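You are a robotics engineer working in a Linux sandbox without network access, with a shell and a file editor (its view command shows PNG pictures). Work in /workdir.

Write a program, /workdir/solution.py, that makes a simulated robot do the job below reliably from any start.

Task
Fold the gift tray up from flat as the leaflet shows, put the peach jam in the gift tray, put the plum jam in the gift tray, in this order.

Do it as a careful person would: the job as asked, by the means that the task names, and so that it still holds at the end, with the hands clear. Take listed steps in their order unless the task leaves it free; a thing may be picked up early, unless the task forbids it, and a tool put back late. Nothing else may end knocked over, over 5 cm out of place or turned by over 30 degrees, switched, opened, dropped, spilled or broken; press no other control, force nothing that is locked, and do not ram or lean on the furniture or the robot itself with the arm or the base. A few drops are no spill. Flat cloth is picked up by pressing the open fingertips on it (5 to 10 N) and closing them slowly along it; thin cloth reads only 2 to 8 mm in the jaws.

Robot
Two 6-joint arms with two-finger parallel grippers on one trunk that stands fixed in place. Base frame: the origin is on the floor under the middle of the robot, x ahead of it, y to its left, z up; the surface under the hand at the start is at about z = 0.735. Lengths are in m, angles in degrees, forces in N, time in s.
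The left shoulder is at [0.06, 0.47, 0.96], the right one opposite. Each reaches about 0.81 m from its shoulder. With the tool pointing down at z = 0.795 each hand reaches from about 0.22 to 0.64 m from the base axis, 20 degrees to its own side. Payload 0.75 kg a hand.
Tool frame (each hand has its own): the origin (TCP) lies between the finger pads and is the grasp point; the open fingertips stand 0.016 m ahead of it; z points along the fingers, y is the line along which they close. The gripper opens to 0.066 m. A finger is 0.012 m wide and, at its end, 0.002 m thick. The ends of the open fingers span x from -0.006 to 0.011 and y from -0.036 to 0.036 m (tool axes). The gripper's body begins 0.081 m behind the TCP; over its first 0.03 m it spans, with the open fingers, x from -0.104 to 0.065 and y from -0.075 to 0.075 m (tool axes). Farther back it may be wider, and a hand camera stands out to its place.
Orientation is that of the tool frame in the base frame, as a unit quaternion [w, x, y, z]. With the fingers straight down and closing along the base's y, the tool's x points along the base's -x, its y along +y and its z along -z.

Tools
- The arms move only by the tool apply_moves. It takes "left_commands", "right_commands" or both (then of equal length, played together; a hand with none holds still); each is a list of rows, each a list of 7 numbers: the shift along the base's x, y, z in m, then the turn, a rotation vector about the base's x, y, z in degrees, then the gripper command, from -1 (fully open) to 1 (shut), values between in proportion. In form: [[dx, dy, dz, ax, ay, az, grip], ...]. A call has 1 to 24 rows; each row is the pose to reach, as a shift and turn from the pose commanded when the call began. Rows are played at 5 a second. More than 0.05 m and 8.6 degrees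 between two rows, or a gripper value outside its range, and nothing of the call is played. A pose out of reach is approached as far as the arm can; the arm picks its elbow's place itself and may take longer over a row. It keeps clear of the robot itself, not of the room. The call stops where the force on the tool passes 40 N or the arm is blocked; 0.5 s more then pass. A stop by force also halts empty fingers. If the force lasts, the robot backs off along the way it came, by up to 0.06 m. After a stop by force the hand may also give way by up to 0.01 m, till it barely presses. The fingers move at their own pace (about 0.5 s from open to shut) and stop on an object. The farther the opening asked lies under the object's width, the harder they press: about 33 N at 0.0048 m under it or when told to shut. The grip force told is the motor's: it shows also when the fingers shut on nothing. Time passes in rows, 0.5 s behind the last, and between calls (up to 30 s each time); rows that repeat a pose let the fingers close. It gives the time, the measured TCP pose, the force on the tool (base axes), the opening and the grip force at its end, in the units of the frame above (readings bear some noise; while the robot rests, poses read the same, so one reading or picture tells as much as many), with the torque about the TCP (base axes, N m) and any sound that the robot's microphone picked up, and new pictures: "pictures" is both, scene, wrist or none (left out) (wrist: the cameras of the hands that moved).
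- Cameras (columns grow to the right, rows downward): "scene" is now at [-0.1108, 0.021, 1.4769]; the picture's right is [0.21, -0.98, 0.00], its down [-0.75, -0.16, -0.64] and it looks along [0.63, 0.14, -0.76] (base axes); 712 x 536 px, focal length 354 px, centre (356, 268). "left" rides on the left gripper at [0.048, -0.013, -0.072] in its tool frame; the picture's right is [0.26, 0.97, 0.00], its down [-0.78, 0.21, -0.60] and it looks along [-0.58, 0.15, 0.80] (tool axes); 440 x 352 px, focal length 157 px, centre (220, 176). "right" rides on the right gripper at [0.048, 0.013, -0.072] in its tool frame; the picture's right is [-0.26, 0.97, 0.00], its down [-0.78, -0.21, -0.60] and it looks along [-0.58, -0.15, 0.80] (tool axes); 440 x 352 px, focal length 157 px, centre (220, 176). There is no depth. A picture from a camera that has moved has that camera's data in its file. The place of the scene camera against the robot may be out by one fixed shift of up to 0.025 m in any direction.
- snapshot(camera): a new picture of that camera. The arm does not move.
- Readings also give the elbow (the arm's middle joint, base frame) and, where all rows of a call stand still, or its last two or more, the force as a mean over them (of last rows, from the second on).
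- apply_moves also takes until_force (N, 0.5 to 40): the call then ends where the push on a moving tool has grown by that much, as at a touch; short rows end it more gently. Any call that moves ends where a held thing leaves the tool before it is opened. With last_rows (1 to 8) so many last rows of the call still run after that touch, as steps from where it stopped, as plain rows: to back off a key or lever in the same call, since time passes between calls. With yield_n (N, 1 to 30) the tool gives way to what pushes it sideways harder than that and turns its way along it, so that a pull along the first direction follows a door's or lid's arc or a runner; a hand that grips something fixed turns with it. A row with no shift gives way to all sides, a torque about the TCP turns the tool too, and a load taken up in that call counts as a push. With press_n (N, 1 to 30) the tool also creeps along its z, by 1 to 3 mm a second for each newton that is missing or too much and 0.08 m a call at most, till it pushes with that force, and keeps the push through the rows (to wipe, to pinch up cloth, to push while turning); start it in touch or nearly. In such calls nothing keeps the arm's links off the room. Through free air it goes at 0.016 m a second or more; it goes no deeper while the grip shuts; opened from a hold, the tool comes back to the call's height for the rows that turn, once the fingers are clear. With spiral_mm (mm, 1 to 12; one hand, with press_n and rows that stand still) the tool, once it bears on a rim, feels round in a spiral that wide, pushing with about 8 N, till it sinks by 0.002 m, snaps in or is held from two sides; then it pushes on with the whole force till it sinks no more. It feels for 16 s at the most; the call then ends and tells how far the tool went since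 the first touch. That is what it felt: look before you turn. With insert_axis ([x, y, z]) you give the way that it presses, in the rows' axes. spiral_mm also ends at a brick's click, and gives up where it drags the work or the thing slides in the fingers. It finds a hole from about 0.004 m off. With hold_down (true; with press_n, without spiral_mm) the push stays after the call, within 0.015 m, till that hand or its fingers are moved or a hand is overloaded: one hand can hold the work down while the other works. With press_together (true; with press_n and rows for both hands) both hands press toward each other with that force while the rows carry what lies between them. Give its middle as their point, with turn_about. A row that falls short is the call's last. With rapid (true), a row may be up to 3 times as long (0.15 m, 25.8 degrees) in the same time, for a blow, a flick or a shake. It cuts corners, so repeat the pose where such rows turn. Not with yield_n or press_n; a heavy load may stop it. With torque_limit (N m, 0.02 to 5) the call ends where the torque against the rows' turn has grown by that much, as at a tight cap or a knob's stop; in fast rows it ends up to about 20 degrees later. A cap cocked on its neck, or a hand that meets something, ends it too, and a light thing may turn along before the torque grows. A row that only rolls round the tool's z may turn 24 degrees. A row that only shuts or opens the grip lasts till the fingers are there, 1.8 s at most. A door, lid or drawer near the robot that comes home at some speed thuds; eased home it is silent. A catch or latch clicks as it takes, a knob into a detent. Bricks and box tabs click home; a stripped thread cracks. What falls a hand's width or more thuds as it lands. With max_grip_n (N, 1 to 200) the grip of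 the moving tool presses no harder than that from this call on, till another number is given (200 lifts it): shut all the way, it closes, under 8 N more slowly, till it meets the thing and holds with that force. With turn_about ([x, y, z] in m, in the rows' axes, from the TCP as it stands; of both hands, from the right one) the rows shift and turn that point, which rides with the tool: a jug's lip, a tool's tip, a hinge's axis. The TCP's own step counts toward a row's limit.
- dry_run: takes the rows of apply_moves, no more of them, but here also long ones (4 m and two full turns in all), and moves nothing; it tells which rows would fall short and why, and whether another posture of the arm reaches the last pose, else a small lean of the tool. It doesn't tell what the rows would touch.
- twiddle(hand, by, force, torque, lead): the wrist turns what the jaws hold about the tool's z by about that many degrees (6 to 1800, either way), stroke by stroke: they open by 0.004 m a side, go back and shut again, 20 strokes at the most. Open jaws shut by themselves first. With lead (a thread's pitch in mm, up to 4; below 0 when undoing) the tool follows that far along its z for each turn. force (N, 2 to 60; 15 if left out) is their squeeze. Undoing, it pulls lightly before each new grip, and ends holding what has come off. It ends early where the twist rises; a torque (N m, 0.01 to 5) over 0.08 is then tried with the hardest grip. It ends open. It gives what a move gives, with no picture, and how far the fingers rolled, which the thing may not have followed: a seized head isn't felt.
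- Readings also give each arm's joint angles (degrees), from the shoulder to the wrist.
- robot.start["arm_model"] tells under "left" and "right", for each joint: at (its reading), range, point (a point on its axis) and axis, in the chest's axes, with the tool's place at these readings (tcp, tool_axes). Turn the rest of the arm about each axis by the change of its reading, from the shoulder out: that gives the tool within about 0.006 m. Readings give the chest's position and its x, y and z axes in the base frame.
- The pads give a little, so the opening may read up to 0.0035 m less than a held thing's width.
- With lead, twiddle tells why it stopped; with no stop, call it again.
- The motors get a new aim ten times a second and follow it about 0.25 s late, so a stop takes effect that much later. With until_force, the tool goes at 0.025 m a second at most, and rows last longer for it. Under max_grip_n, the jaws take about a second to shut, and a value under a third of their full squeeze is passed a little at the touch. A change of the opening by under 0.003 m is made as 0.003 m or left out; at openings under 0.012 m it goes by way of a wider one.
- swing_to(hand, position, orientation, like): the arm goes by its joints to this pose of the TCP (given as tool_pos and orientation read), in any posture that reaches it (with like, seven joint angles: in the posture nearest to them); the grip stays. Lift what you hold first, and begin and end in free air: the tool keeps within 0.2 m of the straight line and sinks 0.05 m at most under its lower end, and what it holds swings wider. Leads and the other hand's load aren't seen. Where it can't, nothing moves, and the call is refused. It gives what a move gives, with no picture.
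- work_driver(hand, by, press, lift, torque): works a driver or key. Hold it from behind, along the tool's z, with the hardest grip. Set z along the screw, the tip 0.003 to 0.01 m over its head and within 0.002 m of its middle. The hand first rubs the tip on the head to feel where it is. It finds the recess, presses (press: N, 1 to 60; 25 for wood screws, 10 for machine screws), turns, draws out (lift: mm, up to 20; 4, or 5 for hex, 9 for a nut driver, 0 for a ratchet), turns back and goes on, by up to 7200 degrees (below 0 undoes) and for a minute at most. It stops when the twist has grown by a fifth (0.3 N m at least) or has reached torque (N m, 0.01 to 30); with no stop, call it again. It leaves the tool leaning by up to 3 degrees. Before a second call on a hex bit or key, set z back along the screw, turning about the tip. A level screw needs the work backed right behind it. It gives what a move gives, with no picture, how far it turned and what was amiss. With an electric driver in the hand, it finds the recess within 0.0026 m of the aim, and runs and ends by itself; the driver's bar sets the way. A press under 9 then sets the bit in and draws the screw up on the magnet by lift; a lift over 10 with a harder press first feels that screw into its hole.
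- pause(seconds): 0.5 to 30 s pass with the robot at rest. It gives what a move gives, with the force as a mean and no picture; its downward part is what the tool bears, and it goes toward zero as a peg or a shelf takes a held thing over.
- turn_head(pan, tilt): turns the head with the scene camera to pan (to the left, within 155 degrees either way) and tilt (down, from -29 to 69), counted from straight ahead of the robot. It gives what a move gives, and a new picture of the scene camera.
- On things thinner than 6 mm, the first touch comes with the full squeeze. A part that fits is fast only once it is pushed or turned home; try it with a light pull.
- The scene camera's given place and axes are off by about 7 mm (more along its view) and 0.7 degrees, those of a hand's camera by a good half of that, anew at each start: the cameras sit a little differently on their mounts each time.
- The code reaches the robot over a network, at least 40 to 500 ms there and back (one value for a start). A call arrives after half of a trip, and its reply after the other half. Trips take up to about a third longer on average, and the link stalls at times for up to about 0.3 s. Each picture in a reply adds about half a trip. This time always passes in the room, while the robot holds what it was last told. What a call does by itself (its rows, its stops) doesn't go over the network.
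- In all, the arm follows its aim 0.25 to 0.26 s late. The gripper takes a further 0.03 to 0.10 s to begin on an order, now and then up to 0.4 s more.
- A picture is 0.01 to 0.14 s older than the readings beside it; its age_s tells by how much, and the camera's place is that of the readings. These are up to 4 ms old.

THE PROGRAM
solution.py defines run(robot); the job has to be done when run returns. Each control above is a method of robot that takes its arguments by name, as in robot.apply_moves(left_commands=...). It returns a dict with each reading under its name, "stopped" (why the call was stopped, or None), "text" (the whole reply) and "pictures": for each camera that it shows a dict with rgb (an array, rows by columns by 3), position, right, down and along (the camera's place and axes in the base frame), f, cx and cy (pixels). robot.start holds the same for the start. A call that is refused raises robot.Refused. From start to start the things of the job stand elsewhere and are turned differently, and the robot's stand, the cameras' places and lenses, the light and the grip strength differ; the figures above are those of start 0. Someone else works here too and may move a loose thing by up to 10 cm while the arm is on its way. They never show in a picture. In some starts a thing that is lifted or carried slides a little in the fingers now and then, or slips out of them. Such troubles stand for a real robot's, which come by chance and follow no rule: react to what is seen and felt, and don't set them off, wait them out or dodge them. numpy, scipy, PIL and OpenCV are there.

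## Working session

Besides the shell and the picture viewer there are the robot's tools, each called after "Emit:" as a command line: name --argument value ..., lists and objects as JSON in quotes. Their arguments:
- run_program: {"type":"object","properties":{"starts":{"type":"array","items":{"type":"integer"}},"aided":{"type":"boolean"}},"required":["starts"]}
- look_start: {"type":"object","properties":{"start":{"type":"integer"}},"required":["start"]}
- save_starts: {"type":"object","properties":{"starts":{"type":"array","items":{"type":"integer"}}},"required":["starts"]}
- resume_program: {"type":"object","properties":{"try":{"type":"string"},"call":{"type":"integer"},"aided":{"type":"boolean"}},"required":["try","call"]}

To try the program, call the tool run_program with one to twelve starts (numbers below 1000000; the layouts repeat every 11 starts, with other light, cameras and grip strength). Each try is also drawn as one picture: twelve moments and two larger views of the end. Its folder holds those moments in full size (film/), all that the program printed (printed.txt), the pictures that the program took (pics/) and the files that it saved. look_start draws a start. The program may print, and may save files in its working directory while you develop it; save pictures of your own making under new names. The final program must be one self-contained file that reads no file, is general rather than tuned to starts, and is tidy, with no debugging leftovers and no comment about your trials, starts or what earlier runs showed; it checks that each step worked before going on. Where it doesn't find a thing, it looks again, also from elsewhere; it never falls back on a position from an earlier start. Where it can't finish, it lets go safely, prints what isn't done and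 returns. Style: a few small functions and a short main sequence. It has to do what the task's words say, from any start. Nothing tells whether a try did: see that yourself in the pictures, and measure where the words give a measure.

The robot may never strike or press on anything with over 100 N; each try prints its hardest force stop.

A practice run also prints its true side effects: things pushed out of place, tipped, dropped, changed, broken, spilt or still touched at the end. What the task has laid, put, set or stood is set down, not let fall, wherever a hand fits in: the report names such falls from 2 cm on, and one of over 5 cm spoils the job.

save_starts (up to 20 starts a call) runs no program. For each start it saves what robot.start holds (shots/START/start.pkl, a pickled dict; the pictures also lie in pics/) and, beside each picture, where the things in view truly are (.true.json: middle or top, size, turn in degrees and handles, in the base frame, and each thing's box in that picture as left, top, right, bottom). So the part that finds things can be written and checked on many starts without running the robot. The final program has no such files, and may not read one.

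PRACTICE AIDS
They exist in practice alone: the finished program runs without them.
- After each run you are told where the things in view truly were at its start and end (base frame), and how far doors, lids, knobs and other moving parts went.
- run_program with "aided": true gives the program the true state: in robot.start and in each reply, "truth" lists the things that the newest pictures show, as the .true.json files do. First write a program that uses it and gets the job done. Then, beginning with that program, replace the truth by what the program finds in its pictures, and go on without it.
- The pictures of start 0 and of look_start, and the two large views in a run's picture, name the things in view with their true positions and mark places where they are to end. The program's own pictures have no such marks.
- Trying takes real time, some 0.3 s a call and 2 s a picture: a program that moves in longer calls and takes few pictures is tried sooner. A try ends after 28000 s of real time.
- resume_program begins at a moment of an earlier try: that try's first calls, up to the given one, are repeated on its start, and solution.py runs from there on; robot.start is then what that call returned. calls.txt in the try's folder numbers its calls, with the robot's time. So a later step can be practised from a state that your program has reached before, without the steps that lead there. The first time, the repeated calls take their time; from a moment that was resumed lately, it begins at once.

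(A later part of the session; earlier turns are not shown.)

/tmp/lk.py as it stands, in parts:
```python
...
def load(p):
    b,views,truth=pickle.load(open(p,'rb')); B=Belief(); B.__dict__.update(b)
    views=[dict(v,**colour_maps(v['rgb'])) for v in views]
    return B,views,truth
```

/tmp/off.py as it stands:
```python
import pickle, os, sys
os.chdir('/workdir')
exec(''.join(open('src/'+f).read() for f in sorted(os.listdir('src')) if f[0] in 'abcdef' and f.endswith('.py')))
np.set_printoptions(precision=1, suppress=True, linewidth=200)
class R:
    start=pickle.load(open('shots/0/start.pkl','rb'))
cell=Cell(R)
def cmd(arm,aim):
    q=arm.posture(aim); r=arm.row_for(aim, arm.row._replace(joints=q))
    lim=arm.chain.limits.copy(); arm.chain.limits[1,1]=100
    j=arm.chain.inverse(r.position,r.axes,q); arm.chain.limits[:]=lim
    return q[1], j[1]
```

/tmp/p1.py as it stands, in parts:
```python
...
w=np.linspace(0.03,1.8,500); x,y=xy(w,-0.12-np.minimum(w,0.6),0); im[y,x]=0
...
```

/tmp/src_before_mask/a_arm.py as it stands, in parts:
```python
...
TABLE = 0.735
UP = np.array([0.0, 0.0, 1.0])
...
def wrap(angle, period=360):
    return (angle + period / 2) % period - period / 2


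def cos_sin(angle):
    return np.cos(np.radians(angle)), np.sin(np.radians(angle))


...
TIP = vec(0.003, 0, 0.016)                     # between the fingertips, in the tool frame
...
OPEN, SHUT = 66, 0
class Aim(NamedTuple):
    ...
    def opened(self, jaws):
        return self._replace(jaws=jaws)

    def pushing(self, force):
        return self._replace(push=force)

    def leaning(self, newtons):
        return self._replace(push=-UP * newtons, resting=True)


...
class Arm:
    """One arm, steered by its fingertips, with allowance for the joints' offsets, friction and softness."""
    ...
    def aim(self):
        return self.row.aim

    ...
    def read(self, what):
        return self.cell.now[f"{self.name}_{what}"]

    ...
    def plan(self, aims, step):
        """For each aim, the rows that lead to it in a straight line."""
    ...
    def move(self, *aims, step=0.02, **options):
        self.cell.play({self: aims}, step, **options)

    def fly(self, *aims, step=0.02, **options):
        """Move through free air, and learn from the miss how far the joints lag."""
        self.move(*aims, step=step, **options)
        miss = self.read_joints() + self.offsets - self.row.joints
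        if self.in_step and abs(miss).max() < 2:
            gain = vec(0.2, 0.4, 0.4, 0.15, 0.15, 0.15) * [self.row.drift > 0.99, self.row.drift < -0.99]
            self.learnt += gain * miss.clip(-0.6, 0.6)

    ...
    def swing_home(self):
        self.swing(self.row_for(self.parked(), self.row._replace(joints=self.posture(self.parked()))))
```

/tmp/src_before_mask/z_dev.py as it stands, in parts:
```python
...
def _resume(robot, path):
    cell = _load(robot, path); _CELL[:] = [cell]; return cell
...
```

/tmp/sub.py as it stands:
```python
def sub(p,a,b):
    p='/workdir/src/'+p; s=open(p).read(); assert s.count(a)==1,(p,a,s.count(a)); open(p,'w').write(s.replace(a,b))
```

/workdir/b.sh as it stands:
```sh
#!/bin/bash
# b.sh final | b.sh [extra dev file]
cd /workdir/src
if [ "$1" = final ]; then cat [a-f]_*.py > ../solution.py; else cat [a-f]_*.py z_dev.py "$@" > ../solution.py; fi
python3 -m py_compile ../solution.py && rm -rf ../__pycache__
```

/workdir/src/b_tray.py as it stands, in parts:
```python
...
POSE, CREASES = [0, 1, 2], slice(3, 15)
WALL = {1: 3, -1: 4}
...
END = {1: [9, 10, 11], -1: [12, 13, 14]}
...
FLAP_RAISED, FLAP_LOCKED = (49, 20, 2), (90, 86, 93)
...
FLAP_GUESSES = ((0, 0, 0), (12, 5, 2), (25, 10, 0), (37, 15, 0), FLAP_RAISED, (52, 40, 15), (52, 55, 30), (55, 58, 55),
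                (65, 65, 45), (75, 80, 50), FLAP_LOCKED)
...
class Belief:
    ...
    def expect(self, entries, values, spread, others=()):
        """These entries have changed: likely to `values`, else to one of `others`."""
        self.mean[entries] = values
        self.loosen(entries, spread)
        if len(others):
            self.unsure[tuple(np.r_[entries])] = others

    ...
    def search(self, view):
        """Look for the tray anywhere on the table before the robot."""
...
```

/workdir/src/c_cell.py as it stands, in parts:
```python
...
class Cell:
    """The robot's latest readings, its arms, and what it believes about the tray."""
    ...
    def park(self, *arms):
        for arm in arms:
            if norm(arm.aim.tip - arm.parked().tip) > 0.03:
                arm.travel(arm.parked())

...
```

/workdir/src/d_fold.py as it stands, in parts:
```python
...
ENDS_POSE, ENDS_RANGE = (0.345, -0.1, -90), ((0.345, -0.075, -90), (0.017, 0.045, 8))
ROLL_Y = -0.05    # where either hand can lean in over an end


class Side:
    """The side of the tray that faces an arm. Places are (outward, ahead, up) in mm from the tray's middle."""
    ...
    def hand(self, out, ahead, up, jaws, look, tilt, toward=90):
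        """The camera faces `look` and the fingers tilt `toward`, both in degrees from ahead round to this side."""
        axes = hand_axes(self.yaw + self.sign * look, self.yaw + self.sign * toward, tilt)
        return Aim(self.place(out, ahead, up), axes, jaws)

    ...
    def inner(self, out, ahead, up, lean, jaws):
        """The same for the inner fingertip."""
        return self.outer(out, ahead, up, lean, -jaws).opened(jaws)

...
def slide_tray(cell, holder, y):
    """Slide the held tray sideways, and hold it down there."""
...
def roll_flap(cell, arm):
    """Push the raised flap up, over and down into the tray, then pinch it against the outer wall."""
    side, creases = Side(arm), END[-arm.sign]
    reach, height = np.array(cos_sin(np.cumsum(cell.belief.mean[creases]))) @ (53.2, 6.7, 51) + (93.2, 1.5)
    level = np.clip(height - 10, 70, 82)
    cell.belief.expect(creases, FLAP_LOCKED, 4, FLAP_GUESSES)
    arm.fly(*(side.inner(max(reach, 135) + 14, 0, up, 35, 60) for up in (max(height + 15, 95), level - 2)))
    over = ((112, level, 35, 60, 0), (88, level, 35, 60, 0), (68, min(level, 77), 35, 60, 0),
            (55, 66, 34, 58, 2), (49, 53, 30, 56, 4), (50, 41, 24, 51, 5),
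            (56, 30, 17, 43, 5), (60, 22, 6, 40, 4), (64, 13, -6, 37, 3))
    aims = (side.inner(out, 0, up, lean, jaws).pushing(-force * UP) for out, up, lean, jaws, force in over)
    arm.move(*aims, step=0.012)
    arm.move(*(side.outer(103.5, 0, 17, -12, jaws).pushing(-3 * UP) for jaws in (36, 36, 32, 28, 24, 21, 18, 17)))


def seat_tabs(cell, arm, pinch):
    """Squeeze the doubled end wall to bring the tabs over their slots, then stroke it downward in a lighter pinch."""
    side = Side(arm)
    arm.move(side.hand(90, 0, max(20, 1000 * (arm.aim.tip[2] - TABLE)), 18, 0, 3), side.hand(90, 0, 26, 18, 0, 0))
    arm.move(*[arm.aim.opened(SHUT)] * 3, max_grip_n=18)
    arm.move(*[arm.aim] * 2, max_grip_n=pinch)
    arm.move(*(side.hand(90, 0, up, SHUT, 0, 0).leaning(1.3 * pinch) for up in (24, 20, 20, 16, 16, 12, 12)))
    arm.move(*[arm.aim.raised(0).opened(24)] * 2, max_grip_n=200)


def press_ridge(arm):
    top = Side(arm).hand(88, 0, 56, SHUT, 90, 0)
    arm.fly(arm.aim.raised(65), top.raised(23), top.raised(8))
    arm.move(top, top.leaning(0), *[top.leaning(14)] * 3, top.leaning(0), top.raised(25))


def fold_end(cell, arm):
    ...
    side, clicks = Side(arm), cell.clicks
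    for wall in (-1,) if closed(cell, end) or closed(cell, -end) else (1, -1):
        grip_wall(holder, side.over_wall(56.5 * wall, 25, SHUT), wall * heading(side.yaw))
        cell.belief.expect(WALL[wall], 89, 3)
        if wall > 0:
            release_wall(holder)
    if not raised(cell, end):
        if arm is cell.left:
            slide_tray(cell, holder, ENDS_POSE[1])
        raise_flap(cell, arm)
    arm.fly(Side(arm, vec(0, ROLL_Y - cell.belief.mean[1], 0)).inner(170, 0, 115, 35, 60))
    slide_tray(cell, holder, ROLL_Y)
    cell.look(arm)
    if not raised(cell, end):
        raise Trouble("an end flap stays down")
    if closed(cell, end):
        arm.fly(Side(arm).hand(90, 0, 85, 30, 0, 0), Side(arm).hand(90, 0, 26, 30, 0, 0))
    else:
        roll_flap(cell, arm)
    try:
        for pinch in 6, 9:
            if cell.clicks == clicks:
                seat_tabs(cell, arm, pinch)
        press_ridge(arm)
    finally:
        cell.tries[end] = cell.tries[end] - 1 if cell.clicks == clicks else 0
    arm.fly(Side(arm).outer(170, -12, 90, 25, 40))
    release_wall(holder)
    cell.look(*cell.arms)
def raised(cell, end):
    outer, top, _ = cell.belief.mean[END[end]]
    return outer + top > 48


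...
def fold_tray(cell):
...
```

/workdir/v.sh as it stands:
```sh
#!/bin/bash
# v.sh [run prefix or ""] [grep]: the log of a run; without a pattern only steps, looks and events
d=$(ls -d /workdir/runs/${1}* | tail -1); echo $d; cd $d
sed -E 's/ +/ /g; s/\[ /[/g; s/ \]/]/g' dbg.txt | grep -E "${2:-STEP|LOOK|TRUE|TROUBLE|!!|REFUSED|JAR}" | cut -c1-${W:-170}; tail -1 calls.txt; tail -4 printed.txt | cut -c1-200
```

View /tmp/v/a.png

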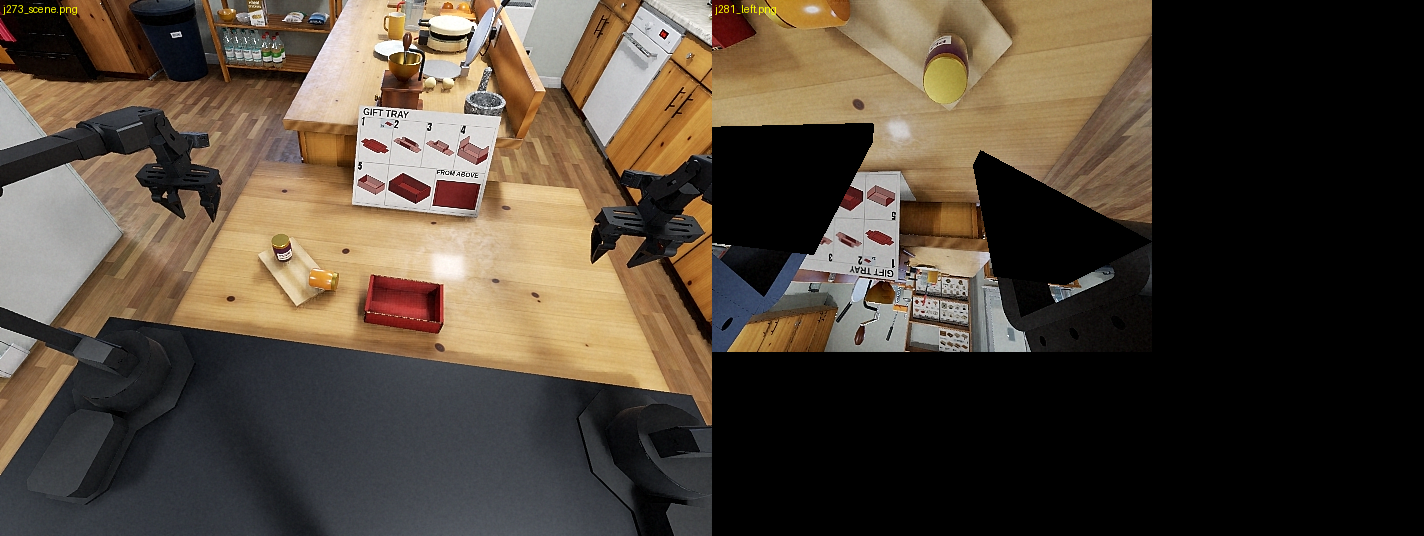

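```bash
cd /workdir; W=200 ./v.sh 115_start307 "." | grep -E "#(19[6-9]|20[0-9]|21[0-9]) " | cut -c1-150 | sed -E 's/ e\+\+:.*e--:[-0-9]+//'; sed -n 208,216p runs/115_start307/calls.txt; ls runs/115_start307/film runs/115_start307/o2[01]*
```

```text
 #196 r grip_wall [30 -62 25] d [-1 1 -1] F5 w39.9 | (352 -96 -91) w+:89 w-:85
 #197 r grip_wall [30 -56 25] d [0 0 -2] F8 w1.9 | (350 -96 -91) w+:89 w-:90
 #198 r slide_tray [30 -56 25] d [0 0 -2] F10 w1.9 | (350 -96 -91) w+:89 w-:90
 #199 r raise_flap [30 -56 65] d [0 0 -1] F8 w1.9 | (349 -96 -91) w+:89 w-:80
 #200 l raise_flap [-192 -12 28] d [1 -1 1] F9 w66.1 | (349 -95 -91) w+:89 w-:80
 #201 l raise_flap [-167 -12 28] d [0 1 1] F11 w66.1 | (349 -95 -91) w+:89 w-:80
 #202 r raise_flap [30 -56 25] d [0 -1 -2] F14 w1.9 | (349 -96 -91) w+:89 w-:91 o-:7 t-:4 i-:3
 #203 l raise_flap [-61 -12 99] d [-2 1 -1] F15 w66.1 hold [-2 2 14] | (349 -96 -91) w+:88 w-:90 o-:87 t-:6 i-:5
 #205 l raise_flap [-43 -12 91] d [-2 1 -1] F13 w52.4 hold [-1 1 14] | (349 -96 -91) w+:88 w-:90 o-:90 t-:40 i-:12
 #207 l raise_flap [-134 -12 139] d [1 1 2] F13 w66.1 hold [-1 0 15] | (349 -96 -91) w+:88 w-:90 o-:50 t-:20
 #208 l fold_end [-242 -1 98] d [1 3 0] F11 w60.0 hold [0 0 13] | (349 -96 -91) w+:88 w-:90 o-:50 t-:20
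 #209 r slide_tray [30 -56 25] d [0 1 -1] F10 w1.9 | (351 -48 -91) w+:88 w-:90 o-:49 t-:20
 #210 r slide_tray [30 -56 25] d [0 1 -2] F13 w1.9 | (351 -48 -91) w+:88 w-:90 o-:49 t-:20
 LOOK #212 sl agr 0.94 0.95 (352 -48 -91) w+:87 w-:90 o-:50 t-:20 [1.1 -0.1 2.7] [3.4 -0.7 -0.8]
 #213 l roll_flap [-186 0 63] d [7 1 14] F22 w58.1 hold [-4 3 12] | (351 -48 -91) w+:88 w-:90 o-:49 t-:20
 #214 l roll_flap [-82 0 15] d [0 -1 -4] F15 w36.9 hold [-4 2 11] | (351 -48 -91) w+:88 w-:90 o-:90 t-:99 i-:57
 #215 !! stopped in row 9 (left hand): the held thing left the tool; the commanded pose is now the measured one
 #218 l roll_flap [-95 0 15] d [2 -3 -2] F14 w16.3 hold [-6 3 12] | (350 -47 -90) w+:88 w-:90 o-:90 t-:70 i-:108
 #219 l seat_tabs [-90 0 26] d [1 1 0] F17 w19.4 hold [-3 3 14] | (350 -47 -90) w+:88 w-:90 o-:90 t-:70 i-:109
208 406.2 s apply_moves
209 408.4 s apply_moves
210 409.9 s apply_moves
211 410.0 s snapshot
212 410.2 s snapshot
213 411.8 s apply_moves
214 417.0 s apply_moves
215 419.6 s apply_moves
216 420.5 s swing_to
runs/115_start307/o212_left.jpg
runs/115_start307/o212_scene.jpg

runs/115_start307/film:
00_0s.png
01_631s.png
02_706s.png
03_757s.png
04_784s.png
05_807s.png
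06_830s.png
07_853s.png
08_860s.png
09_880s.png
10_883s.png
11_902s.png
```

```bash
cd /workdir; W=200 ./v.sh 115_start388 "." | grep -E "#(21[0-9]|2[2-6][0-9]) " | cut -c1-170 | sed -E 's/ e\+\+:[-0-9]+ e\+-:[-0-9]+//; s/ \[[-0-9. ]+\] \[[-0-9. ]+\]$//' | head -60
```

```text
 #210 r slide_tray [30 -56 25] d [-1 0 0] F16 w1.8 | (351 -48 -90) w+:88 w-:90 e-+:85 e--:86 o-:48 t-:18
 LOOK #212 sl agr 0.93 0.96 (349 -49 -90) w+:88 w-:90 e-+:81 e--:76 o-:49 t-:19
 #213 l roll_flap [-188 0 63] d [0 1 0] F5 w59.8 hold [-5 3 15] | (351 -48 -90) w+:88 w-:90 e-+:85 e--:86 o-:48 t-:18
 #214 l roll_flap [-82 0 15] d [0 0 -1] F16 w37.1 hold [-4 2 14] | (351 -48 -90) w+:88 w-:90 e-+:90 e--:90 o-:90 t-:99 i-:54
 #215 !! stopped in row 9 (left hand): the held thing left the tool; the commanded pose is now the measured one
 #218 l roll_flap [-95 0 15] d [3 -3 -1] F20 w17.1 hold [-2 -2 8] | (350 -47 -89) w+:88 w-:90 e-+:90 e--:90 o-:90 t-:71 i-:106
 #219 l seat_tabs [-90 0 26] d [0 0 0] F19 w16.4 hold [-1 -1 11] | (350 -47 -89) w+:88 w-:90 e-+:90 e--:90 o-:90 t-:70 i-:106
 #220 l seat_tabs [-90 0 26] d [-1 0 1] F8 w8.4 hold [-1 -1 12] | (350 -48 -90) w+:88 w-:90 e-+:90 e--:90 o-:90 t-:70 i-:110
 #221 l seat_tabs [-90 0 26] d [-1 0 1] F8 w8.4 hold [0 -2 11] | (350 -48 -90) w+:88 w-:90 e-+:90 e--:90 o-:90 t-:70 i-:110
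 #222 l seat_tabs [-90 0 12] d [0 1 14] F30 w8.4 hold [1 -1 12] | (350 -48 -90) w+:88 w-:90 e-+:90 e--:90 o-:90 t-:71 i-:109
 #223 l seat_tabs [-90 0 12] d [-1 -1 -2] F15 w24.5 hold [1 -2 13] | (350 -48 -90) w+:88 w-:90 e-+:89 e--:90 o-:89 t-:74 i-:98
 #224 l seat_tabs [-90 0 26] d [1 -1 -1] F20 w17.8 hold [1 -2 14] | (349 -48 -89) w+:88 w-:91 e-+:89 e--:90 o-:89 t-:71 i-:98
 #225 l seat_tabs [-90 0 26] d [0 -1 0] F13 w8.4 hold [0 -1 15] | (350 -48 -90) w+:88 w-:91 e-+:90 e--:90 o-:90 t-:70 i-:110
 #226 l seat_tabs [-90 0 26] d [0 -1 0] F12 w8.4 hold [0 -2 12] | (350 -48 -90) w+:88 w-:91 e-+:90 e--:90 o-:90 t-:70 i-:110
 #227 l seat_tabs [-90 0 12] d [0 0 12] F30 w8.4 hold [0 0 13] | (350 -48 -90) w+:88 w-:90 e-+:90 e--:90 o-:90 t-:71 i-:109
 #228 l seat_tabs [-90 0 12] d [-4 -3 -8] F6 w24.1 hold [1 -1 15] | (350 -48 -90) w+:88 w-:90 e-+:90 e--:90 o-:90 t-:70 i-:109
 #229 l press_ridge [-88 0 64] d [-2 -1 -1] F5 w0.0 hold [0 0 14] | (350 -48 -90) w+:88 w-:90 e-+:90 e--:90 o-:90 t-:70 i-:108
 #230 l press_ridge [-88 0 81] d [1 0 2] F7 w0.0 hold [1 -1 14] | (350 -48 -90) w+:88 w-:90 e-+:85 e--:87 o-:52 t-:54 i-:65
 #231 l fold_end [-152 -12 98] d [2 1 3] F14 w39.9 hold [0 0 14] | (350 -48 -90) w+:88 w-:90 e-+:85 e--:87 o-:52 t-:54 i-:65
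 #232 r release_wall [31 -58 25] d [0 0 -1] F3 w33.9 | (350 -48 -90) w+:88 w-:90 e-+:85 e--:87 o-:52 t-:54 i-:65
 #233 r release_wall [31 -58 90] d [0 0 1] F7 w33.9 | (350 -48 -90) w+:88 w-:90 e-+:85 e--:87 o-:52 t-:54 i-:65
 LOOK #236 slr agr 0.97 0.96 (348 -50 -90) w+:89 w-:90 e-+:81 e--:76 o-:52 t-:62 i-:57
STEP #236 fold_end left
 #237 l approach [-194 -12 92] d [0 1 1] F5 w66.1 | (350 -48 -90) w+:88 w-:90 e-+:85 e--:87 o-:52 t-:54 i-:65
 #238 r approach [30 -62 90] d [1 0 1] F5 w39.9 | (350 -48 -90) w+:88 w-:90 e-+:85 e--:87 o-:52 t-:54 i-:65
 LOOK #241 slr agr 0.97 0.98 (347 -50 -90) w+:89 w-:90 e-+:81 e--:76 o-:52 t-:62 i-:57
 #242 r grip_wall [30 62 25] d [0 -1 -1] F5 w39.9 | (350 -48 -90) w+:88 w-:90 e-+:85 e--:87 o-:52 t-:54 i-:65
 #243 r grip_wall [30 57 25] d [0 1 1] F9 w1.8 | (352 -48 -90) w+:89 w-:90 e-+:85 e--:87 o-:51 t-:54 i-:65
 #244 r release_wall [30 57 25] d [0 1 2] F11 w33.9 | (352 -48 -90) w+:89 w-:90 e-+:85 e--:87 o-:51 t-:54 i-:65
 #245 r release_wall [30 57 90] d [-1 0 1] F6 w33.9 | (352 -48 -90) w+:89 w-:90 e-+:85 e--:87 o-:51 t-:54 i-:65
 #246 r grip_wall [30 -61 25] d [0 0 1] F5 w39.9 | (352 -48 -90) w+:89 w-:90 e-+:85 e--:87 o-:51 t-:54 i-:65
 #247 r grip_wall [30 -56 25] d [1 0 -1] F11 w1.8 | (351 -48 -90) w+:89 w-:90 e-+:85 e--:86 o-:51 t-:54 i-:65
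 #248 l fold_end [-195 0 98] d [0 0 0] F10 w59.8 | (351 -48 -90) w+:89 w-:90 e-+:85 e--:86 o-:51 t-:54 i-:65
 #249 r slide_tray [30 -56 25] d [0 0 -1] F14 w1.8 | (351 -48 -90) w+:89 w-:90 e-+:85 e--:87 o-:51 t-:54 i-:65
 LOOK #251 sl agr 0.96 0.99 (348 -49 -90) w+:89 w-:90 e-+:81 e--:76 o-:51 t-:62 i-:57
 #252 l roll_flap [-174 0 51] d [-2 -2 -2] F5 w59.8 hold [2 -3 13] | (351 -48 -90) w+:89 w-:90 e-+:85 e--:87 o-:51 t-:54 i-:65
 #253 l roll_flap [-82 0 15] d [1 2 5] F24 w42.3 hold [3 -2 13] | (351 -48 -90) w+:92 w-:90 e-+:85 e--:89 o-:81 t-:4 i-:121
 #254 l roll_flap [-95 0 15] d [9 -2 4] F30 w43.0 hold [-2 -2 11] | (349 -46 -89) w+:92 w-:90 e-+:85 e--:89 o-:81 t-:10 i-:116
 #255 l seat_tabs [-90 0 26] d [4 -3 -5] F28 w43.0 hold [-1 -2 12] | (349 -45 -89) w+:92 w-:90 e-+:85 e--:88 o-:75 t-:6 i-:115
 #256 l seat_tabs [-90 0 26] d [3 -3 -4] F26 w43.4 hold [-1 -2 12] | (349 -45 -89) w+:92 w-:90 e-+:85 e--:88 o-:75 t-:8 i-:113
 #257 l seat_tabs [-90 0 26] d [4 -4 -3] F16 w44.4 hold [-1 -2 12] | (349 -45 -89) w+:92 w-:91 e-+:85 e--:89 o-:74 t-:14 i-:107
 #258 l seat_tabs [-90 0 12] d [3 -3 0] F12 w43.7 hold [-2 -1 12] | (349 -45 -89) w+:92 w-:91 e-+:85 e--:89 o-:73 t-:19 i-:103
 #259 l seat_tabs [-90 0 12] d [3 -3 0] F8 w41.6 hold [-1 -1 13] | (349 -45 -89) w+:92 w-:91 e-+:85 e--:89 o-:74 t-:8 i-:113
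 #260 l seat_tabs [-90 0 26] d [2 -4 -9] F28 w41.6 hold [-2 -2 16] | (348 -43 -89) w+:92 w-:91 e-+:85 e--:89 o+:2 o-:73 t-:7 i-:114
 #261 l seat_tabs [-90 0 26] d [2 -5 -8] F25 w42.0 hold [-3 -1 16] | (349 -43 -89) w+:92 w-:91 e-+:85 e--:88 o+:2 o-:72 t-:9 i-:112
 #262 l seat_tabs [-90 0 26] d [2 -5 -7] F25 w42.3 hold [-2 -1 16] | (349 -43 -89) w+:92 w-:91 e-+:85 e--:89 o+:2 o-:72 t-:11 i-:110
 #263 l seat_tabs [-90 0 12] d [1 -5 0] F17 w42.7 hold [-4 0 11] | (348 -44 -89) w+:92 w-:91 e-+:85 e--:89 o-:72 t-:13 i-:108
 #264 l seat_tabs [-90 0 12] d [1 -4 0] F12 w42.0 hold [-2 -1 14] | (348 -44 -89) w+:92 w-:91 e-+:85 e--:89 o-:72 t-:9 i-:111
 #265 !! stopped in row 6 (left hand): the force on the tool passed its limit at 40 N (the readings are from after the stop); the commanded pose is now the measured one
 #265 l press_ridge [-95 -8 35] d [0 0 0] F8 w42.0 | (348 -37 -88) w+:92 w-:90 e-+:85 e--:88 o+:7 o-:69 t-:8 i-:112
TROUBLE #265 fold_end stopped in row 6 (left hand): the force on the tool passed its limit at 40 N (the readings are from after the stop); the commanded pose is now the m
TROUBLE #265 fold_tray stopped in row 6 (left hand): the force on the tool passed its limit at 40 N (the readings are from after the stop); the commanded pose is now the 
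 #266 l let_go [-93 -6 115] d [4 2 11] F6 w61.9 | (349 -37 -89) w+:92 w-:89 e-+:85 e--:86 o+:7 o-:52 t-:23 i-:69
 #267 r let_go [40 -59 107] d [-4 3 9] F7 w21.7 | (349 -37 -89) w+:92 w-:89 e-+:85 e--:86 o-:51 t-:23 i-:68
STEP #267 fold_tray
 #268 l park [-93 -6 125] d [4 3 11] F7 w61.9 | (349 -37 -89) w+:92 w-:89 e-+:85 e--:86 o-:51 t-:23 i-:68
```

```bash
cd /workdir; cat > /tmp/st.py <<'E'
import glob,re,sys
for d in sorted(sum((glob.glob('/workdir/runs/%s*'%p) for p in sys.argv[1:]),[])):
    try: L=[re.sub(r' +',' ',l).replace('[ ','[') for l in open(d+'/dbg.txt').read().split('\n')]
    except: continue
    out=[];n=0
    for i,l in enumerate(L):
        if l.startswith('STEP') and 'fold_end' in l:
            if out and n<4: print(d.split('start')[-1],*out)
            n+=1; out=[l.split()[3][0]]; s='-' if 'left' in l else '+'
        if not out: continue
        if 'click' in l: out.append('CLICK')
        m=re.match(r' #\d+ [lr] (seat_tabs|press_ridge) \[(.*?)\] d \[(.*?)\] F(\d+) w([\d.]+)',l)
        if m and (m[1]=='seat_tabs' and float(m[5])<12 or m[2].endswith('81')):
            g=lambda k:(re.search(re.escape(k+s)+r':(-?\d+)',l) or '00')[1]
            if m[1]=='press_ridge': out.append('R t%s'%g('t'))
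            elif m[2].endswith('12'): out.append('[dz%s F%s w%s t%s i%s]'%(m[3].split()[2],m[4],m[5],g('t'),g('i')))
            elif 'seat_tabs [' in L[i-1] and not re.search(r'w\d\.',L[i-1]) or '!!' in L[i-1]: out.append('w%s t%s i%s'%(m[5],g('t'),g('i')))
    if out and n<4: print(d.split('start')[-1],*out)
E
python3 /tmp/st.py 105 114 115
```

```text
134522 l w8.4 t72 i109 CLICK [dz-1 F10 w9.3 t82 i98] R t88
134522 r w8.4 t71 i109 CLICK [dz-1 F11 w9.3 t82 i98] R t86
290015 l w8.4 t72 i108 [dz12 F31 w8.4 t78 i103] w8.7 t79 i102 CLICK [dz12 F29 w8.7 t80 i100] R t87
290015 r w8.4 t71 i109 CLICK [dz10 F29 w8.7 t80 i100] R t83
41207 l w8.6 t71 i110 CLICK [dz0 F15 w9.3 t81 i99] R t89
41207 r w8.6 t73 i107 CLICK [dz1 F11 w9.3 t81 i99] R t89
563391 l w8.5 t78 i103 CLICK [dz14 F30 w8.5 t80 i101] R t88
563391 r w8.3 t70 i110 CLICK [dz-3 F9 w9.2 t83 i98] R t88
7758 l w8.4 t70 i110 [dz12 F36 w8.6 t79 i101] CLICK R t87
7758 r w8.6 t73 i107 CLICK [dz12 F33 w8.6 t80 i101] R t88
812346 l CLICK R t90
812346 r w8.5 t70 i110 CLICK [dz-1 F12 w9.1 t81 i99] R t88
337 l CLICK w8.5 t81 i100 [dz13 F25 w8.7 t81 i100] R t90
337 r w8.5 t72 i108 CLICK [dz10 F29 w8.7 t80 i100] R t88
342 l w8.5 t71 i109 CLICK [dz13 F28 w8.7 t80 i100] R t88
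342 r w8.5 t78 i103 [dz11 F32 w8.5 t79 i102] w8.6 t79 i101 CLICK [dz10 F31 w8.8 t80 i100] R t88
348 l w8.3 t70 i110 [dz13 F29 w8.5 t79 i101] CLICK R t88
348 r w8.5 t71 i109 CLICK [dz9 F25 w9.0 t80 i100] R t88
372 l w8.6 t71 i109 CLICK [dz-3 F13 w9.2 t81 i99] R t88
372 r w8.6 t70 i110 CLICK [dz0 F11 w9.2 t81 i100] R t88
379327 l w8.3 t72 i108 [dz13 F30 w8.3 t72 i108] w8.6 t77 i103 CLICK [dz12 F28 w8.8 t80 i101] R t88
379327 r
379327 r CLICK R t87
941233 l w8.5 t71 i109 [dz15 F30 w8.5 t78 i102] w8.5 t79 i101 CLICK [dz11 F27 w9.0 t80 i100] R t88
941233 r w8.5 t70 i110 CLICK [dz10 F32 w8.5 t80 i100] R t87
307 l w8.7 t74 i106 CLICK [dz9 F24 w8.7 t80 i101] R t88
307 r w8.4 t70 i110 CLICK [dz1 F11 w9.1 t82 i99] R t83
310 l w8.5 t80 i100 CLICK [dz12 F32 w8.7 t80 i100] R t89
310 r w8.4 t72 i108 CLICK [dz10 F34 w8.5 t80 i101] R t88
314 l w8.3 t71 i109 [dz11 F26 w8.3 t71 i109] w8.3 t73 i107 [dz11 F33 w8.6 t78 i103] CLICK R t87
314 r w8.6 t70 i110 CLICK [dz10 F32 w8.6 t80 i100] R t87
342 l w8.5 t71 i109 CLICK [dz12 F27 w8.8 t80 i101] R t88
342 r w8.5 t71 i109 CLICK [dz11 F30 w8.8 t80 i100] R t88
346 l w8.5 t71 i109 CLICK [dz12 F34 w8.7 t80 i100] R t88
346 r w8.5 t75 i105 CLICK [dz12 F35 w8.5 t80 i100] R t85
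353 l w8.5 t71 i109 [dz13 F29 w8.5 t74 i107] w8.5 t76 i104 CLICK [dz11 F35 w8.7 t80 i101] R t88
353 r w8.5 t71 i109 CLICK [dz9 F33 w8.8 t80 i100] R t89
379327 l w8.3 t70 i110 [dz13 F31 w8.6 t76 i104] w8.6 t78 i102 CLICK [dz15 F35 w8.6 t80 i101] R t88
379327 r w8.3 t71 i109 CLICK [dz12 F35 w8.6 t80 i101] R t87
388 l w8.4 t70 i110 [dz14 F30 w8.4 t71 i109] w8.4 t70 i110 [dz12 F30 w8.4 t71 i109] R t54
388 l
388 l
```

```bash
cd /workdir; cat k.sh d.sh last.sh; ls -t /tmp/x*.py | head -3; cat $(ls -t /tmp/x*.py | head -1); ls dev; ls -d runs/* | grep -v _start | tail -3
```

```text
#!/bin/bash
# lines of the newest log where the named hinges changed
W=400 /workdir/d.sh | grep -vE "TRUTH|tip in" | sed -E 's/ d \[[^]]*\]//; s/ g [0-9.]+//; s/aim //; s/(:-?[0-9]+)\.[0-9]/\1/g' | awk -v P="^(${1:-bw|fw|riw|rwt|liw|lwt}):" '{k=""; for(i=1;i<=NF;i++) if($i~P) {split($i,a,":"); k=k int(a[2]/3)}; if(k!=p||$0~/stopped|click|Error/) print; p=k}' | cut -c1-${C:-170}
#!/bin/bash
# compact view of the newest run's debug log
cd $(/workdir/last.sh); pwd; cut -c1-${W:-200} dbg.txt | sed -E 's/ [a-z]{2,3}:-?0(\.[0-2])?( |$)/ /g; s/ [a-z]{2,3}:-?0(\.[0-2])?( |$)/ /g; s/ [a-z]{2,3}:-?0(\.[0-2])?( |$)/ /g; s/ [a-z]{2,3}:-?0(\.[0-2])?( |$)/ /g; s/ +/ /g; s/\[ /[/g; s/ \]/]/g' | grep -E "${1:-.}"; tail -1 calls.txt; tail -5 printed.txt
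#!/bin/bash
ls -d /workdir/runs/* | tail -1
/tmp/x2.py
/tmp/x1.py
/tmp/xf.py
import sys; sys.argv[0]='x'; exec(open('/tmp/fm.py').read())
np.set_printoptions(precision=2, suppress=True, linewidth=200)
X=[]
for d in sorted(glob.glob('runs/095_*')+glob.glob('runs/105_*')+glob.glob('runs/108_start941233')):
    for p in sorted(glob.glob(d+'/look*.pkl'))[::2]:
        B,views,tr=load(p)
        for v in views:
            r,g,b=np.moveaxis(cv2.GaussianBlur(v['rgb'].astype('f4'),(0,0),.6),2,0); q=(r-g)/(r+g+8)
            wood=q[(q<0.3)&(g>1.2*b+15)]; card=q[(v['vote']>0)&(r>100)]
            if v['name']=='scene':
                pl=back_project(v,pixel_grid(v),TABLE); on=(abs(pl[...,:2]-(0.42,-0.05))<(0.2,0.25)).all(-1)
            else: on=np.ones(q.shape,bool)
            w2=q[on&(v['vote']<0)&(g>1.1*b)]; card=q[on&(v['vote']>0)&(r>100)]
            if len(card)>200: X.append((d,v['name'],np.median(wood),np.median(w2),np.percentile(card,25)))
for cam in 'scene','left','right':
    Y=np.array([x[2:] for x in X if x[1]==cam]); G=[np.array([x[2:] for x in X if x[1]==cam and x[0]==d]) for d in sorted({x[0] for x in X})]
    print(cam,'mean',Y.mean(0),'sd',Y.std(0)*10,'within',10*np.mean([g.std(0) for g in G],0),'slope card/wood %.2f'%np.polyfit(Y[:,0],Y[:,2],1)[0],'corr',np.corrcoef(Y.T)[0],'range',Y[:,0].min(),Y[:,0].max())
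build.sh
col.py
des.py
des2.py
des3.py
des4.py
des5.py
des6.py
des7.py
des8.py
des9.py
e1.py
e10.py
e11.py
e12.py
e13.py
e14.py
e15.py
e16.py
e17.py
e18.py
e19.py
e2.py
e20.py
e21.py
e22.py
e23.py
e24.py
e25.py
e26.py
e27.py
e28.py
e29.py
e3.py
e30.py
e31.py
e32.py
e33.py
e34.py
e35.py
e36.py
e37.py
e38.py
e39.py
e4.py
e40.py
e41.py
e42.py
e43.py
e44.py
e5.py
e6.py
e7.py
e8.py
e9.py
final_v1.py
fr.py
fr2.py
fr3.py
id1.py
lib.py
plot.py
prim.py
prim2.py
reach.py
rect.py
t1.py
t2.py
t3.py
vis.py
```

```bash
cd /workdir; cat > /tmp/x.py <<'E'

def run(robot):
    cell = _resume(robot, '/workdir/runs/115_start388/state218.pkl'); arm = cell.left
    side = Side(arm)
    arm.move(side.hand(90, 0, max(20, 1000 * (arm.aim.tip[2] - TABLE)), 18, 0, 3), side.hand(90, 0, 26, 18, 0, 0))
    arm.move(*[arm.aim.opened(SHUT)] * 3, max_grip_n=18)
    arm.move(*[arm.aim.opened(13)] * 2, max_grip_n=7)
    arm.move(*[arm.aim.opened(SHUT)] * 3, max_grip_n=7)
    arm.move(*(side.hand(90, 0, up, SHUT, 0, 0).leaning(9) for up in (24, 20, 20, 16, 16, 12, 12)))
    arm.move(*[arm.aim.raised(0).opened(24)] * 2, max_grip_n=200)
    press_ridge(arm)
    print(open('dbg.txt').read())
E
cat > /tmp/pp.py <<'E'
import re as _re
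def _show():
    t=open('dbg.txt').read()
    t=_re.sub(r' +',' ',t).replace('[ ','['); t=_re.sub(r' e[-+][-+]:-?\d+| w[-+]:-?\d+| hold \[.*?\]|\(\d+ -?\d+ -?\d+\)','',t)
    open('short.txt','w').write(t)
E
sed -i "s/    print(open('dbg.txt').read())/    _show()/" /tmp/x.py; ./b.sh /tmp/pp.py /tmp/x.py
```

```text
(no output)
```

Emit:
resume_program --try "runs/115_start388" --call 218 --aided true

```text
start 388: the program ran to its end; ended at 442 s after 8 calls; force stops 0; side effects: gift tray front is still touched; picture: runs/116_start388/film.png
truly, at the start (base frame, m): gift tray middle [0.482, -0.06, 0.736], turned -79.0 degrees; peach jam middle [0.546, 0.294, 0.782], turned 128.0 degrees; gift tray inside top [0.486, -0.059, 0.738], turned -79.0 degrees; plum jam middle [0.451, 0.239, 0.782], turned 108.0 degrees; gift tray front wall middle [0.401, -0.076, 0.736], turned to -0.0 degrees (shut 90.0, open 0.0); gift tray left front ear middle [0.38, 0.037, 0.736], turned to -0.0 degrees (shut 90.0, open 0.0); gift tray right front ear middle [0.424, -0.188, 0.736], turned to -0.0 degrees (shut 90.0, open 0.0); gift tray left outer wall middle [0.459, 0.058, 0.736], turned to 0.0 degrees (shut 90.0, open 0.0); gift tray right outer wall middle [0.505, -0.178, 0.736], turned to 0.0 degrees (shut 90.0, open 0.0); gift tray left wall top middle [0.453, 0.087, 0.736], turned to -0.0 degrees (shut 90.0, open 0.0); gift tray right wall top middle [0.511, -0.207, 0.736], turned to -0.0 degrees (shut 90.0, open 0.0); gift tray back wall middle [0.564, -0.044, 0.736], turned to -0.0 degrees (shut 90.0, open 0.0); gift tray left inner wall middle [0.448, 0.116, 0.736], turned to -0.0 degrees (shut 90.0, open 0.0); gift tray right inner wall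 middle [0.517, -0.236, 0.736], turned to -0.0 degrees (shut 90.0, open 0.0); gift tray left back ear middle [0.54, 0.068, 0.736], turned to 0.0 degrees (shut 90.0, open 0.0); gift tray right back ear middle [0.584, -0.157, 0.736], turned to -0.0 degrees (shut 90.0, open 0.0)
truly, at the end (base frame, m): gift tray middle [0.35, -0.048, 0.736], turned -90.0 degrees; peach jam middle [0.546, 0.294, 0.782], turned 128.0 degrees; gift tray inside top [0.354, -0.048, 0.738], turned -90.0 degrees; plum jam middle [0.451, 0.239, 0.782], turned 108.0 degrees; gift tray front wall middle [0.293, -0.049, 0.763], turned to 89.9 degrees (shut 90.0, open 0.0); gift tray left wall top middle [0.349, 0.042, 0.79], turned to 86.7 degrees (shut 90.0, open 0.0); gift tray right front ear middle [0.318, -0.143, 0.762], turned to 78.4 degrees (shut 90.0, open 0.0); gift tray left inner wall middle [0.349, 0.038, 0.764], turned to 92.5 degrees (shut 90.0, open 0.0); gift tray left outer wall middle [0.349, 0.045, 0.763], turned to 89.5 degrees (shut 90.0, open 0.0); gift tray left back ear middle [0.382, 0.042, 0.762], turned to 89.5 degrees (shut 90.0, open 0.0); gift tray left front ear middle [0.317, 0.042, 0.762], turned to 89.5 degrees (shut 90.0, open 0.0); gift tray right back ear middle [0.383, -0.14, 0.762], turned to 84.3 degrees (shut 90.0, open 0.0); gift tray right outer wall middle [0.35, -0.168, 0.737], turned to 0.7 degrees (shut 90.0, open 0.0); gift tray back wall middle [0.407, -0.048, 0.763], turned to 88.2 degrees (shut 90.0, open 0.0); gift tray right wall top middle [0.351, -0.198, 0.737], turned to 0.1 degrees (shut 90.0, open 0.0); gift tray right inner wall middle [0.351, -0.227, 0.738], turned to 0.0 degrees (shut 90.0, open 0.0)
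truly, parts that move: gift tray front wall turns from 90 (shut) to 0 (open) degrees: -0 at the start, -0 to 158 on the way, 89.9 at the end; gift tray left front ear turns from 90 (shut) to 0 (open) degrees: -0 at the start, -69 to 134.7 on the way, 89.5 at the end; gift tray right front ear turns from 90 (shut) to 0 (open) degrees: -0 at the start, -69 to 136.2 on the way, 78.4 at the end; gift tray left outer wall turns from 90 (shut) to 0 (open) degrees: 0 at the start, 0 to 90.5 on the way, 89.5 at the end; gift tray right outer wall turns from 90 (shut) to 0 (open) degrees: 0 at the start, 0 to 0.8 on the way, 0.7 at the end; gift tray left wall top turns from 90 (shut) to 0 (open) degrees: -0 at the start, -0.1 to 99.4 on the way, 86.7 at the end; gift tray right wall top turns from 90 (shut) to 0 (open) degrees: -0 at the start, -0 to 0.2 on the way, 0.1 at the end; gift tray back wall turns from 90 (shut) to 0 (open) degrees: -0 at the start, -0 to 158.9 on the way, 88.2 at the end
```

```bash
cd /workdir; cat $(./last.sh)/short.txt | cut -c1-120
```

```text
 #219 l run [-90 0 26] d [0 0 0] F18 w16.4 |  o-:90 t-:70 i-:106
 #220 l run [-90 0 26] d [-1 0 1] F9 w8.4 |  o-:90 t-:70 i-:110
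 #221 l run [-90 0 26] d [0 0 1] F16 w13.3 |  o-:90 t-:70 i-:109
 #222 l run [-90 0 26] d [-1 0 1] F15 w8.8 |  o-:90 t-:70 i-:110
 #223 !! heard: click, click
 #223 l run [-90 0 12] d [0 1 11] F25 w9.1 |  o-:90 t-:80 i-:101
 #224 l run [-90 0 12] d [-3 -1 -5] F8 w24.1 |  o-:90 t-:80 i-:100
 #225 l press_ridge [-88 0 64] d [0 0 0] F5 w0.0 |  o-:90 t-:80 i-:100
 #226 l press_ridge [-88 0 81] d [1 0 1] F8 w0.0 |  o-:90 t-:87 i-:92
```

```bash
cd /workdir; cat > /tmp/cl.py <<'E'
import sys; ARG=sys.argv[1:]; exec(open('/tmp/off.py').read())
import json,glob,itertools
def truth(s):
    tr=json.load(open(glob.glob(f'shots/{s}/pics/*_scene.true.json')[0])); return {t['name']:t for t in (tr if isinstance(tr,list) else tr['things'])}
lay={0:(.559,.241,.461,.292),1:(.624,.245,.515,.237),2:(.396,.23,.475,.308),3:(.546,.294,.451,.239),4:(.385,.29,.47,.22),5:(.42,.238,.529,.253),6:(.601,.229,.492,.242),7:(.447,.326,.532,.256),8:(.389,.352,.451,.261),9:(.42,.232,.529,.239),10:(.392,.224,.469,.303)}
def hand(j):
    P=[]
    for z in np.linspace(0.016,-0.081,14):
        t=np.interp(z,(-0.081,-0.045,0.016),(0.042,0.032,0.001)); w=np.interp(z,(-0.081,-0.045,0.016),(0.025,0.017,0.0055))
        P+=[(0.003+x*w,s*(j/2000+y*t),z) for x in (-1,0,1) for y in (0,.5,1) for s in (-1,1)]
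    g=np.linspace
    P+=list(itertools.product(g(-.03,.03,4),g(-.075,.075,9),(-.081,-.111)))+list(itertools.product(g(-.104,0,6),(-.02,.02),(-.081,-.111)))+list(itertools.product(g(.03,.065,3),(-.035,0,.035),(-.06,-.111)))
    return np.array(P)
REC=[]
def play(cell,aims,step=0.02,carrying=False,**o):
    f=sys._getframe(1)
    while f.f_code.co_name in ('move','fly','travel'): f=f.f_back
    for arm,way in aims.items():
        rows=sum(arm.plan(way,step),[]); arm.row=rows[-1]
        REC.extend((f.f_code.co_name+':'+str(f.f_lineno),arm.name,r.aim) for r in rows)
Cell.play=play; Cell.look=Cell.wait=lambda *a:None; Cell.find_tray=lambda c:c.park(*c.arms)
Arm.read_joints=lambda a:a.row.joints; Arm.width=lambda a:30; Arm.swing=lambda a,r:(setattr(a,'row',r),setattr(a,'in_step',True))
def after(name,fn):
    f=globals()[name]
    def w(*a): f(*a); fn(*a)
    globals()[name]=w
after('pry_wall',lambda c,a:c.belief.mean.__setitem__(WALL[a.sign],38))
after('seat_tabs',lambda c,a,p:setattr(c,'clicks',c.clicks+1))
after('overfold_wall',lambda c,a,l:c.belief.mean.__setitem__(WALL[a.sign],92))
OFF=np.zeros(3)
after('carry_tray',lambda c,g:c.belief.mean.__setitem__(POSE,np.add(g,OFF)))
if ARG and ARG[0]=='curl':
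    _r=roll_flap
    def roll_flap(c,a): c.belief.mean[END[-a.sign]]=(52,54,65); _r(c,a)
worst={}
for L in range(11):
  t=truth(L)['gift tray']
  for OFF in (0,0,0),(0.015,0.015,5),(0.015,0.015,-5):
    c=Cell(R); c.belief.mean[POSE]=*t['centre'][:2],wrap(t['yaw'],180); REC.clear()
    for a in c.arms: a.swing_home()
    try: fold_tray(c)
    except Trouble as e: print(L,OFF,e)
    J=np.reshape(lay[L],(2,2))
    for name,arm,aim in REC:
        if aim.tip[1]<0 or aim.tip[2]>TABLE+0.16: continue
        P=aim.tip+(hand(aim.jaws)-TIP)@aim.axes.T
        r=np.maximum(norm(P[:,None,:2]-J,axis=2).min(1)-0.025,0); h=P[:,2]-0.818
        d=1000*np.where(r>0,np.hypot(r,np.maximum(h,0)),h).min()
        k=(name,arm[0],'nom' if OFF[0]==0 else 'off'); worst.setdefault(k,{}); worst[k][L]=min(worst[k].get(L,999),d)
for k,v in sorted(worst.items(),key=lambda kv:min(kv[1].values())):
    if min(v.values())<25: print(*k,' '.join('L%d:%.0f'%(L,d) for L,d in sorted(v.items(),key=lambda x:x[1])[:4]))
E
time python3 /tmp/cl.py
```

```text
Traceback (most recent call last):
  File "/tmp/cl.py", line 39, in <module>
    c=Cell(R); c.belief.mean[POSE]=*t['centre'][:2],wrap(t['yaw'],180); REC.clear()
  File "<string>", line 681, in __init__
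  File "<string>", line 140, in __init__
  File "<string>", line 167, in row_here
  File "/tmp/cl.py", line 22, in <lambda>
    Arm.read_joints=lambda a:a.row.joints; Arm.width=lambda a:30; Arm.swing=lambda a,r:(setattr(a,'row',r),setattr(a,'in_step',True))
                             ^^^^^
AttributeError: 'Arm' object has no attribute 'row'

real	0m0.598s
user	0m0.646s
sys	0m0.076s
```

```bash
cd /workdir; sed -i 's/^Arm.read_joints=lambda a:a.row.joints;/_rj=Arm.read_joints; Arm.read_joints=lambda a:a.row.joints if hasattr(a,"row") else _rj(a);/' /tmp/cl.py; time python3 /tmp/cl.py; cat src/[a-f]_*.py > /tmp/all.py
```

```text
roll_flap:1118 l off L10:-14 L2:-10 L9:-6 L5:-2
raise_flap:1102 l off L10:-12 L2:1 L9:6 L5:11
roll_flap:1123 l off L10:-10 L2:-6 L9:1 L5:4
roll_flap:1118 l nom L10:4 L2:7 L4:21 L5:25
roll_flap:1123 l nom L10:4 L2:8 L5:24 L9:24
raise_flap:1102 l nom L10:6 L2:13 L9:33 L5:34
raise_flap:1103 l off L10:6 L2:13 L9:14 L5:16
shove_blank:888 l nom L4:6 L3:19 L10:22 L6:33
shove_blank:889 l nom L4:6 L3:19 L10:22 L6:33
shove_blank:888 l off L4:6 L3:19 L10:22 L6:33
shove_blank:889 l off L4:6 L3:19 L10:22 L6:33
fold_end:1159 l off L10:12 L2:15 L9:21 L5:23
overfold_wall:965 l off L4:14 L10:19 L2:24 L9:25
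raise_flap:1103 l nom L10:14 L2:17 L9:36 L5:38
raise_flap:1105 l off L10:17 L2:20 L9:23 L5:27
raise_flap:1105 l nom L10:21 L2:26 L9:43 L5:46
fold_end:1159 l nom L10:21 L2:26 L9:43 L5:44
real	0m35.753s
user	0m35.857s
sys	0m0.080s
```

```bash
cd /workdir; python3 - <<'E'
exec(open('/tmp/sub.py').read())
sub('d_fold.py','''ROLL_Y = -0.05    # where either hand can lean in over an end
''','''RAISE_Y = -0.125    # where the left hand can get under an end flap, clear of the jars
ROLL_Y = -0.05      # where either hand can lean in over an end

# The inner fingertip's way (outward, up, lean, jaws, force) as it rolls a straight end flap in, or a curled one.
STRAIGHT_ROLL = ((112, 82, 35, 52, 0), (88, 82, 35, 60, 0), (68, 77, 35, 60, 0), (55, 66, 34, 58, 2),
                 (49, 53, 30, 56, 4), (50, 41, 24, 51, 5), (56, 30, 17, 43, 5), (60, 22, 6, 40, 4), (64, 13, -6, 37, 3))
CURLED_ROLL = ((112, 74, 35, 40, 0), (92, 72, 36, 60, 0), (64, 68, 38, 58, 0), (57, 61, 35, 48, 2),
               (57, 51, 28, 44, 4), (58, 36, 18, 40, 5), (60, 24, 6, 37, 4), (64, 13, -6, 37, 3))
''')
sub('d_fold.py','''    reach, height = np.array(cos_sin(np.cumsum(cell.belief.mean[creases]))) @ (53.2, 6.7, 51) + (93.2, 1.5)
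    level = np.clip(height - 10, 70, 82)
    cell.belief.expect(creases, FLAP_LOCKED, 4, FLAP_GUESSES)
    arm.fly(*(side.inner(max(reach, 135) + 14, 0, up, 35, 60) for up in (max(height + 15, 95), level - 2)))
    over = ((112, level, 35, 60, 0), (88, level, 35, 60, 0), (68, min(level, 77), 35, 60, 0),
            (55, 66, 34, 58, 2), (49, 53, 30, 56, 4), (50, 41, 24, 51, 5),
            (56, 30, 17, 43, 5), (60, 22, 6, 40, 4), (64, 13, -6, 37, 3))
    aims = (side.inner(out, 0, up, lean, jaws).pushing(-force * UP) for out, up, lean, jaws, force in over)
    arm.move(*aims, step=0.012)
''','''    slopes = np.cumsum(cell.belief.mean[creases])
    reach, height = np.array(cos_sin(slopes)) @ (53.2, 6.7, 51) + (93.2, 1.5)
    way, level = CURLED_ROLL if slopes[2] > 115 else STRAIGHT_ROLL, np.clip(height - 10, 74, 82)
    cell.belief.expect(creases, FLAP_LOCKED, 4, FLAP_GUESSES)
    above = side.inner(max(reach, 135) + 14, 0, 120, 35, 14)
    arm.fly(above, above, above.raised(level - 120))
    arm.move(*(side.inner(out, 0, min(up, level), lean, jaws).pushing(-force * UP)
               for out, up, lean, jaws, force in way), step=0.012)
''')
sub('d_fold.py','''    arm.move(*[arm.aim] * 2, max_grip_n=pinch)
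''','''    arm.move(*[arm.aim.opened(13)] * 2, *[arm.aim] * 4, max_grip_n=pinch)
''')
sub('d_fold.py','for pinch in 6, 9:','for pinch in 6, 8, 5:')
sub('d_fold.py','slide_tray(cell, holder, ENDS_POSE[1])','slide_tray(cell, holder, RAISE_Y)')
sub('d_fold.py','.inner(170, 0, 115, 35, 60))','.inner(165, 0, 122, 35, 60))')
E
sed -i 's/g(.03,.065,3),(-.035,0,.035)/g(.03,.065,3),(-.03,0,.03)/' /tmp/cl.py; python3 /tmp/cl.py; echo; python3 /tmp/cl.py curl | grep roll; cat src/[a-f]_*.py > /tmp/all.py
python3 - <<'E'
import pickle,glob,numpy as np,re
for d in sorted(glob.glob('/workdir/runs/095_*')+glob.glob('/workdir/runs/105_*')+glob.glob('/workdir/runs/11[45]_*')):
    t=open(d+'/dbg.txt').read(); m=re.search(r'STEP #(\d+) pack_jar',t); n=int(m[1]) if m else 999
    first={};out=[]
    for f in sorted(glob.glob(d+'/state*.pkl')):
        if int(f[-7:-4])>n: break
        T=pickle.load(open(f,'rb'))[3]
        for k in 'peach jam','plum jam','small jam board':
            if k in T:
                c=np.array(T[k]['centre']); 
                if k in first and abs(c-first[k]).max()>0.0015: out.append((f[-7:-4],k,np.round(1000*(c-first[k])).tolist())); first[k]=c
                first.setdefault(k,c)
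    if out: print(d.split('/')[-1],out[:4])
E
```

```text
shove_blank:895 l nom L4:8 L3:22 L10:25 L6:33
shove_blank:896 l nom L4:8 L3:22 L10:25 L6:33
shove_blank:895 l off L4:8 L3:22 L10:25 L6:33
shove_blank:896 l off L4:8 L3:22 L10:25 L6:33
raise_flap:1109 l off L10:14 L2:16 L9:19 L5:24
overfold_wall:972 l off L4:14 L10:19 L2:24 L9:25
roll_flap:1128 l off L10:15 L2:19 L9:23 L5:25
raise_flap:1109 l nom L10:18 L2:23 L9:41 L5:44
raise_flap:1110 l off L10:20 L2:25 L9:29 L5:35
roll_flap:1128 l nom L10:21 L2:23 L9:32 L5:34
fold_end:1165 l off L10:21 L2:23 L9:29 L5:31

roll_flap:1128 l off L10:16 L2:19 L9:20 L5:21
roll_flap:1128 l nom L10:16 L2:20 L9:30 L5:32
roll_flap:1127 l off L2:23 L5:23 L10:23 L9:23
roll_flap:1127 l nom L2:23 L10:23 L9:30 L5:31
115_start307 [('213', 'peach jam', [1.0, -3.0, 2.0]), ('214', 'peach jam', [-5.0, -54.0, -12.0])]
```

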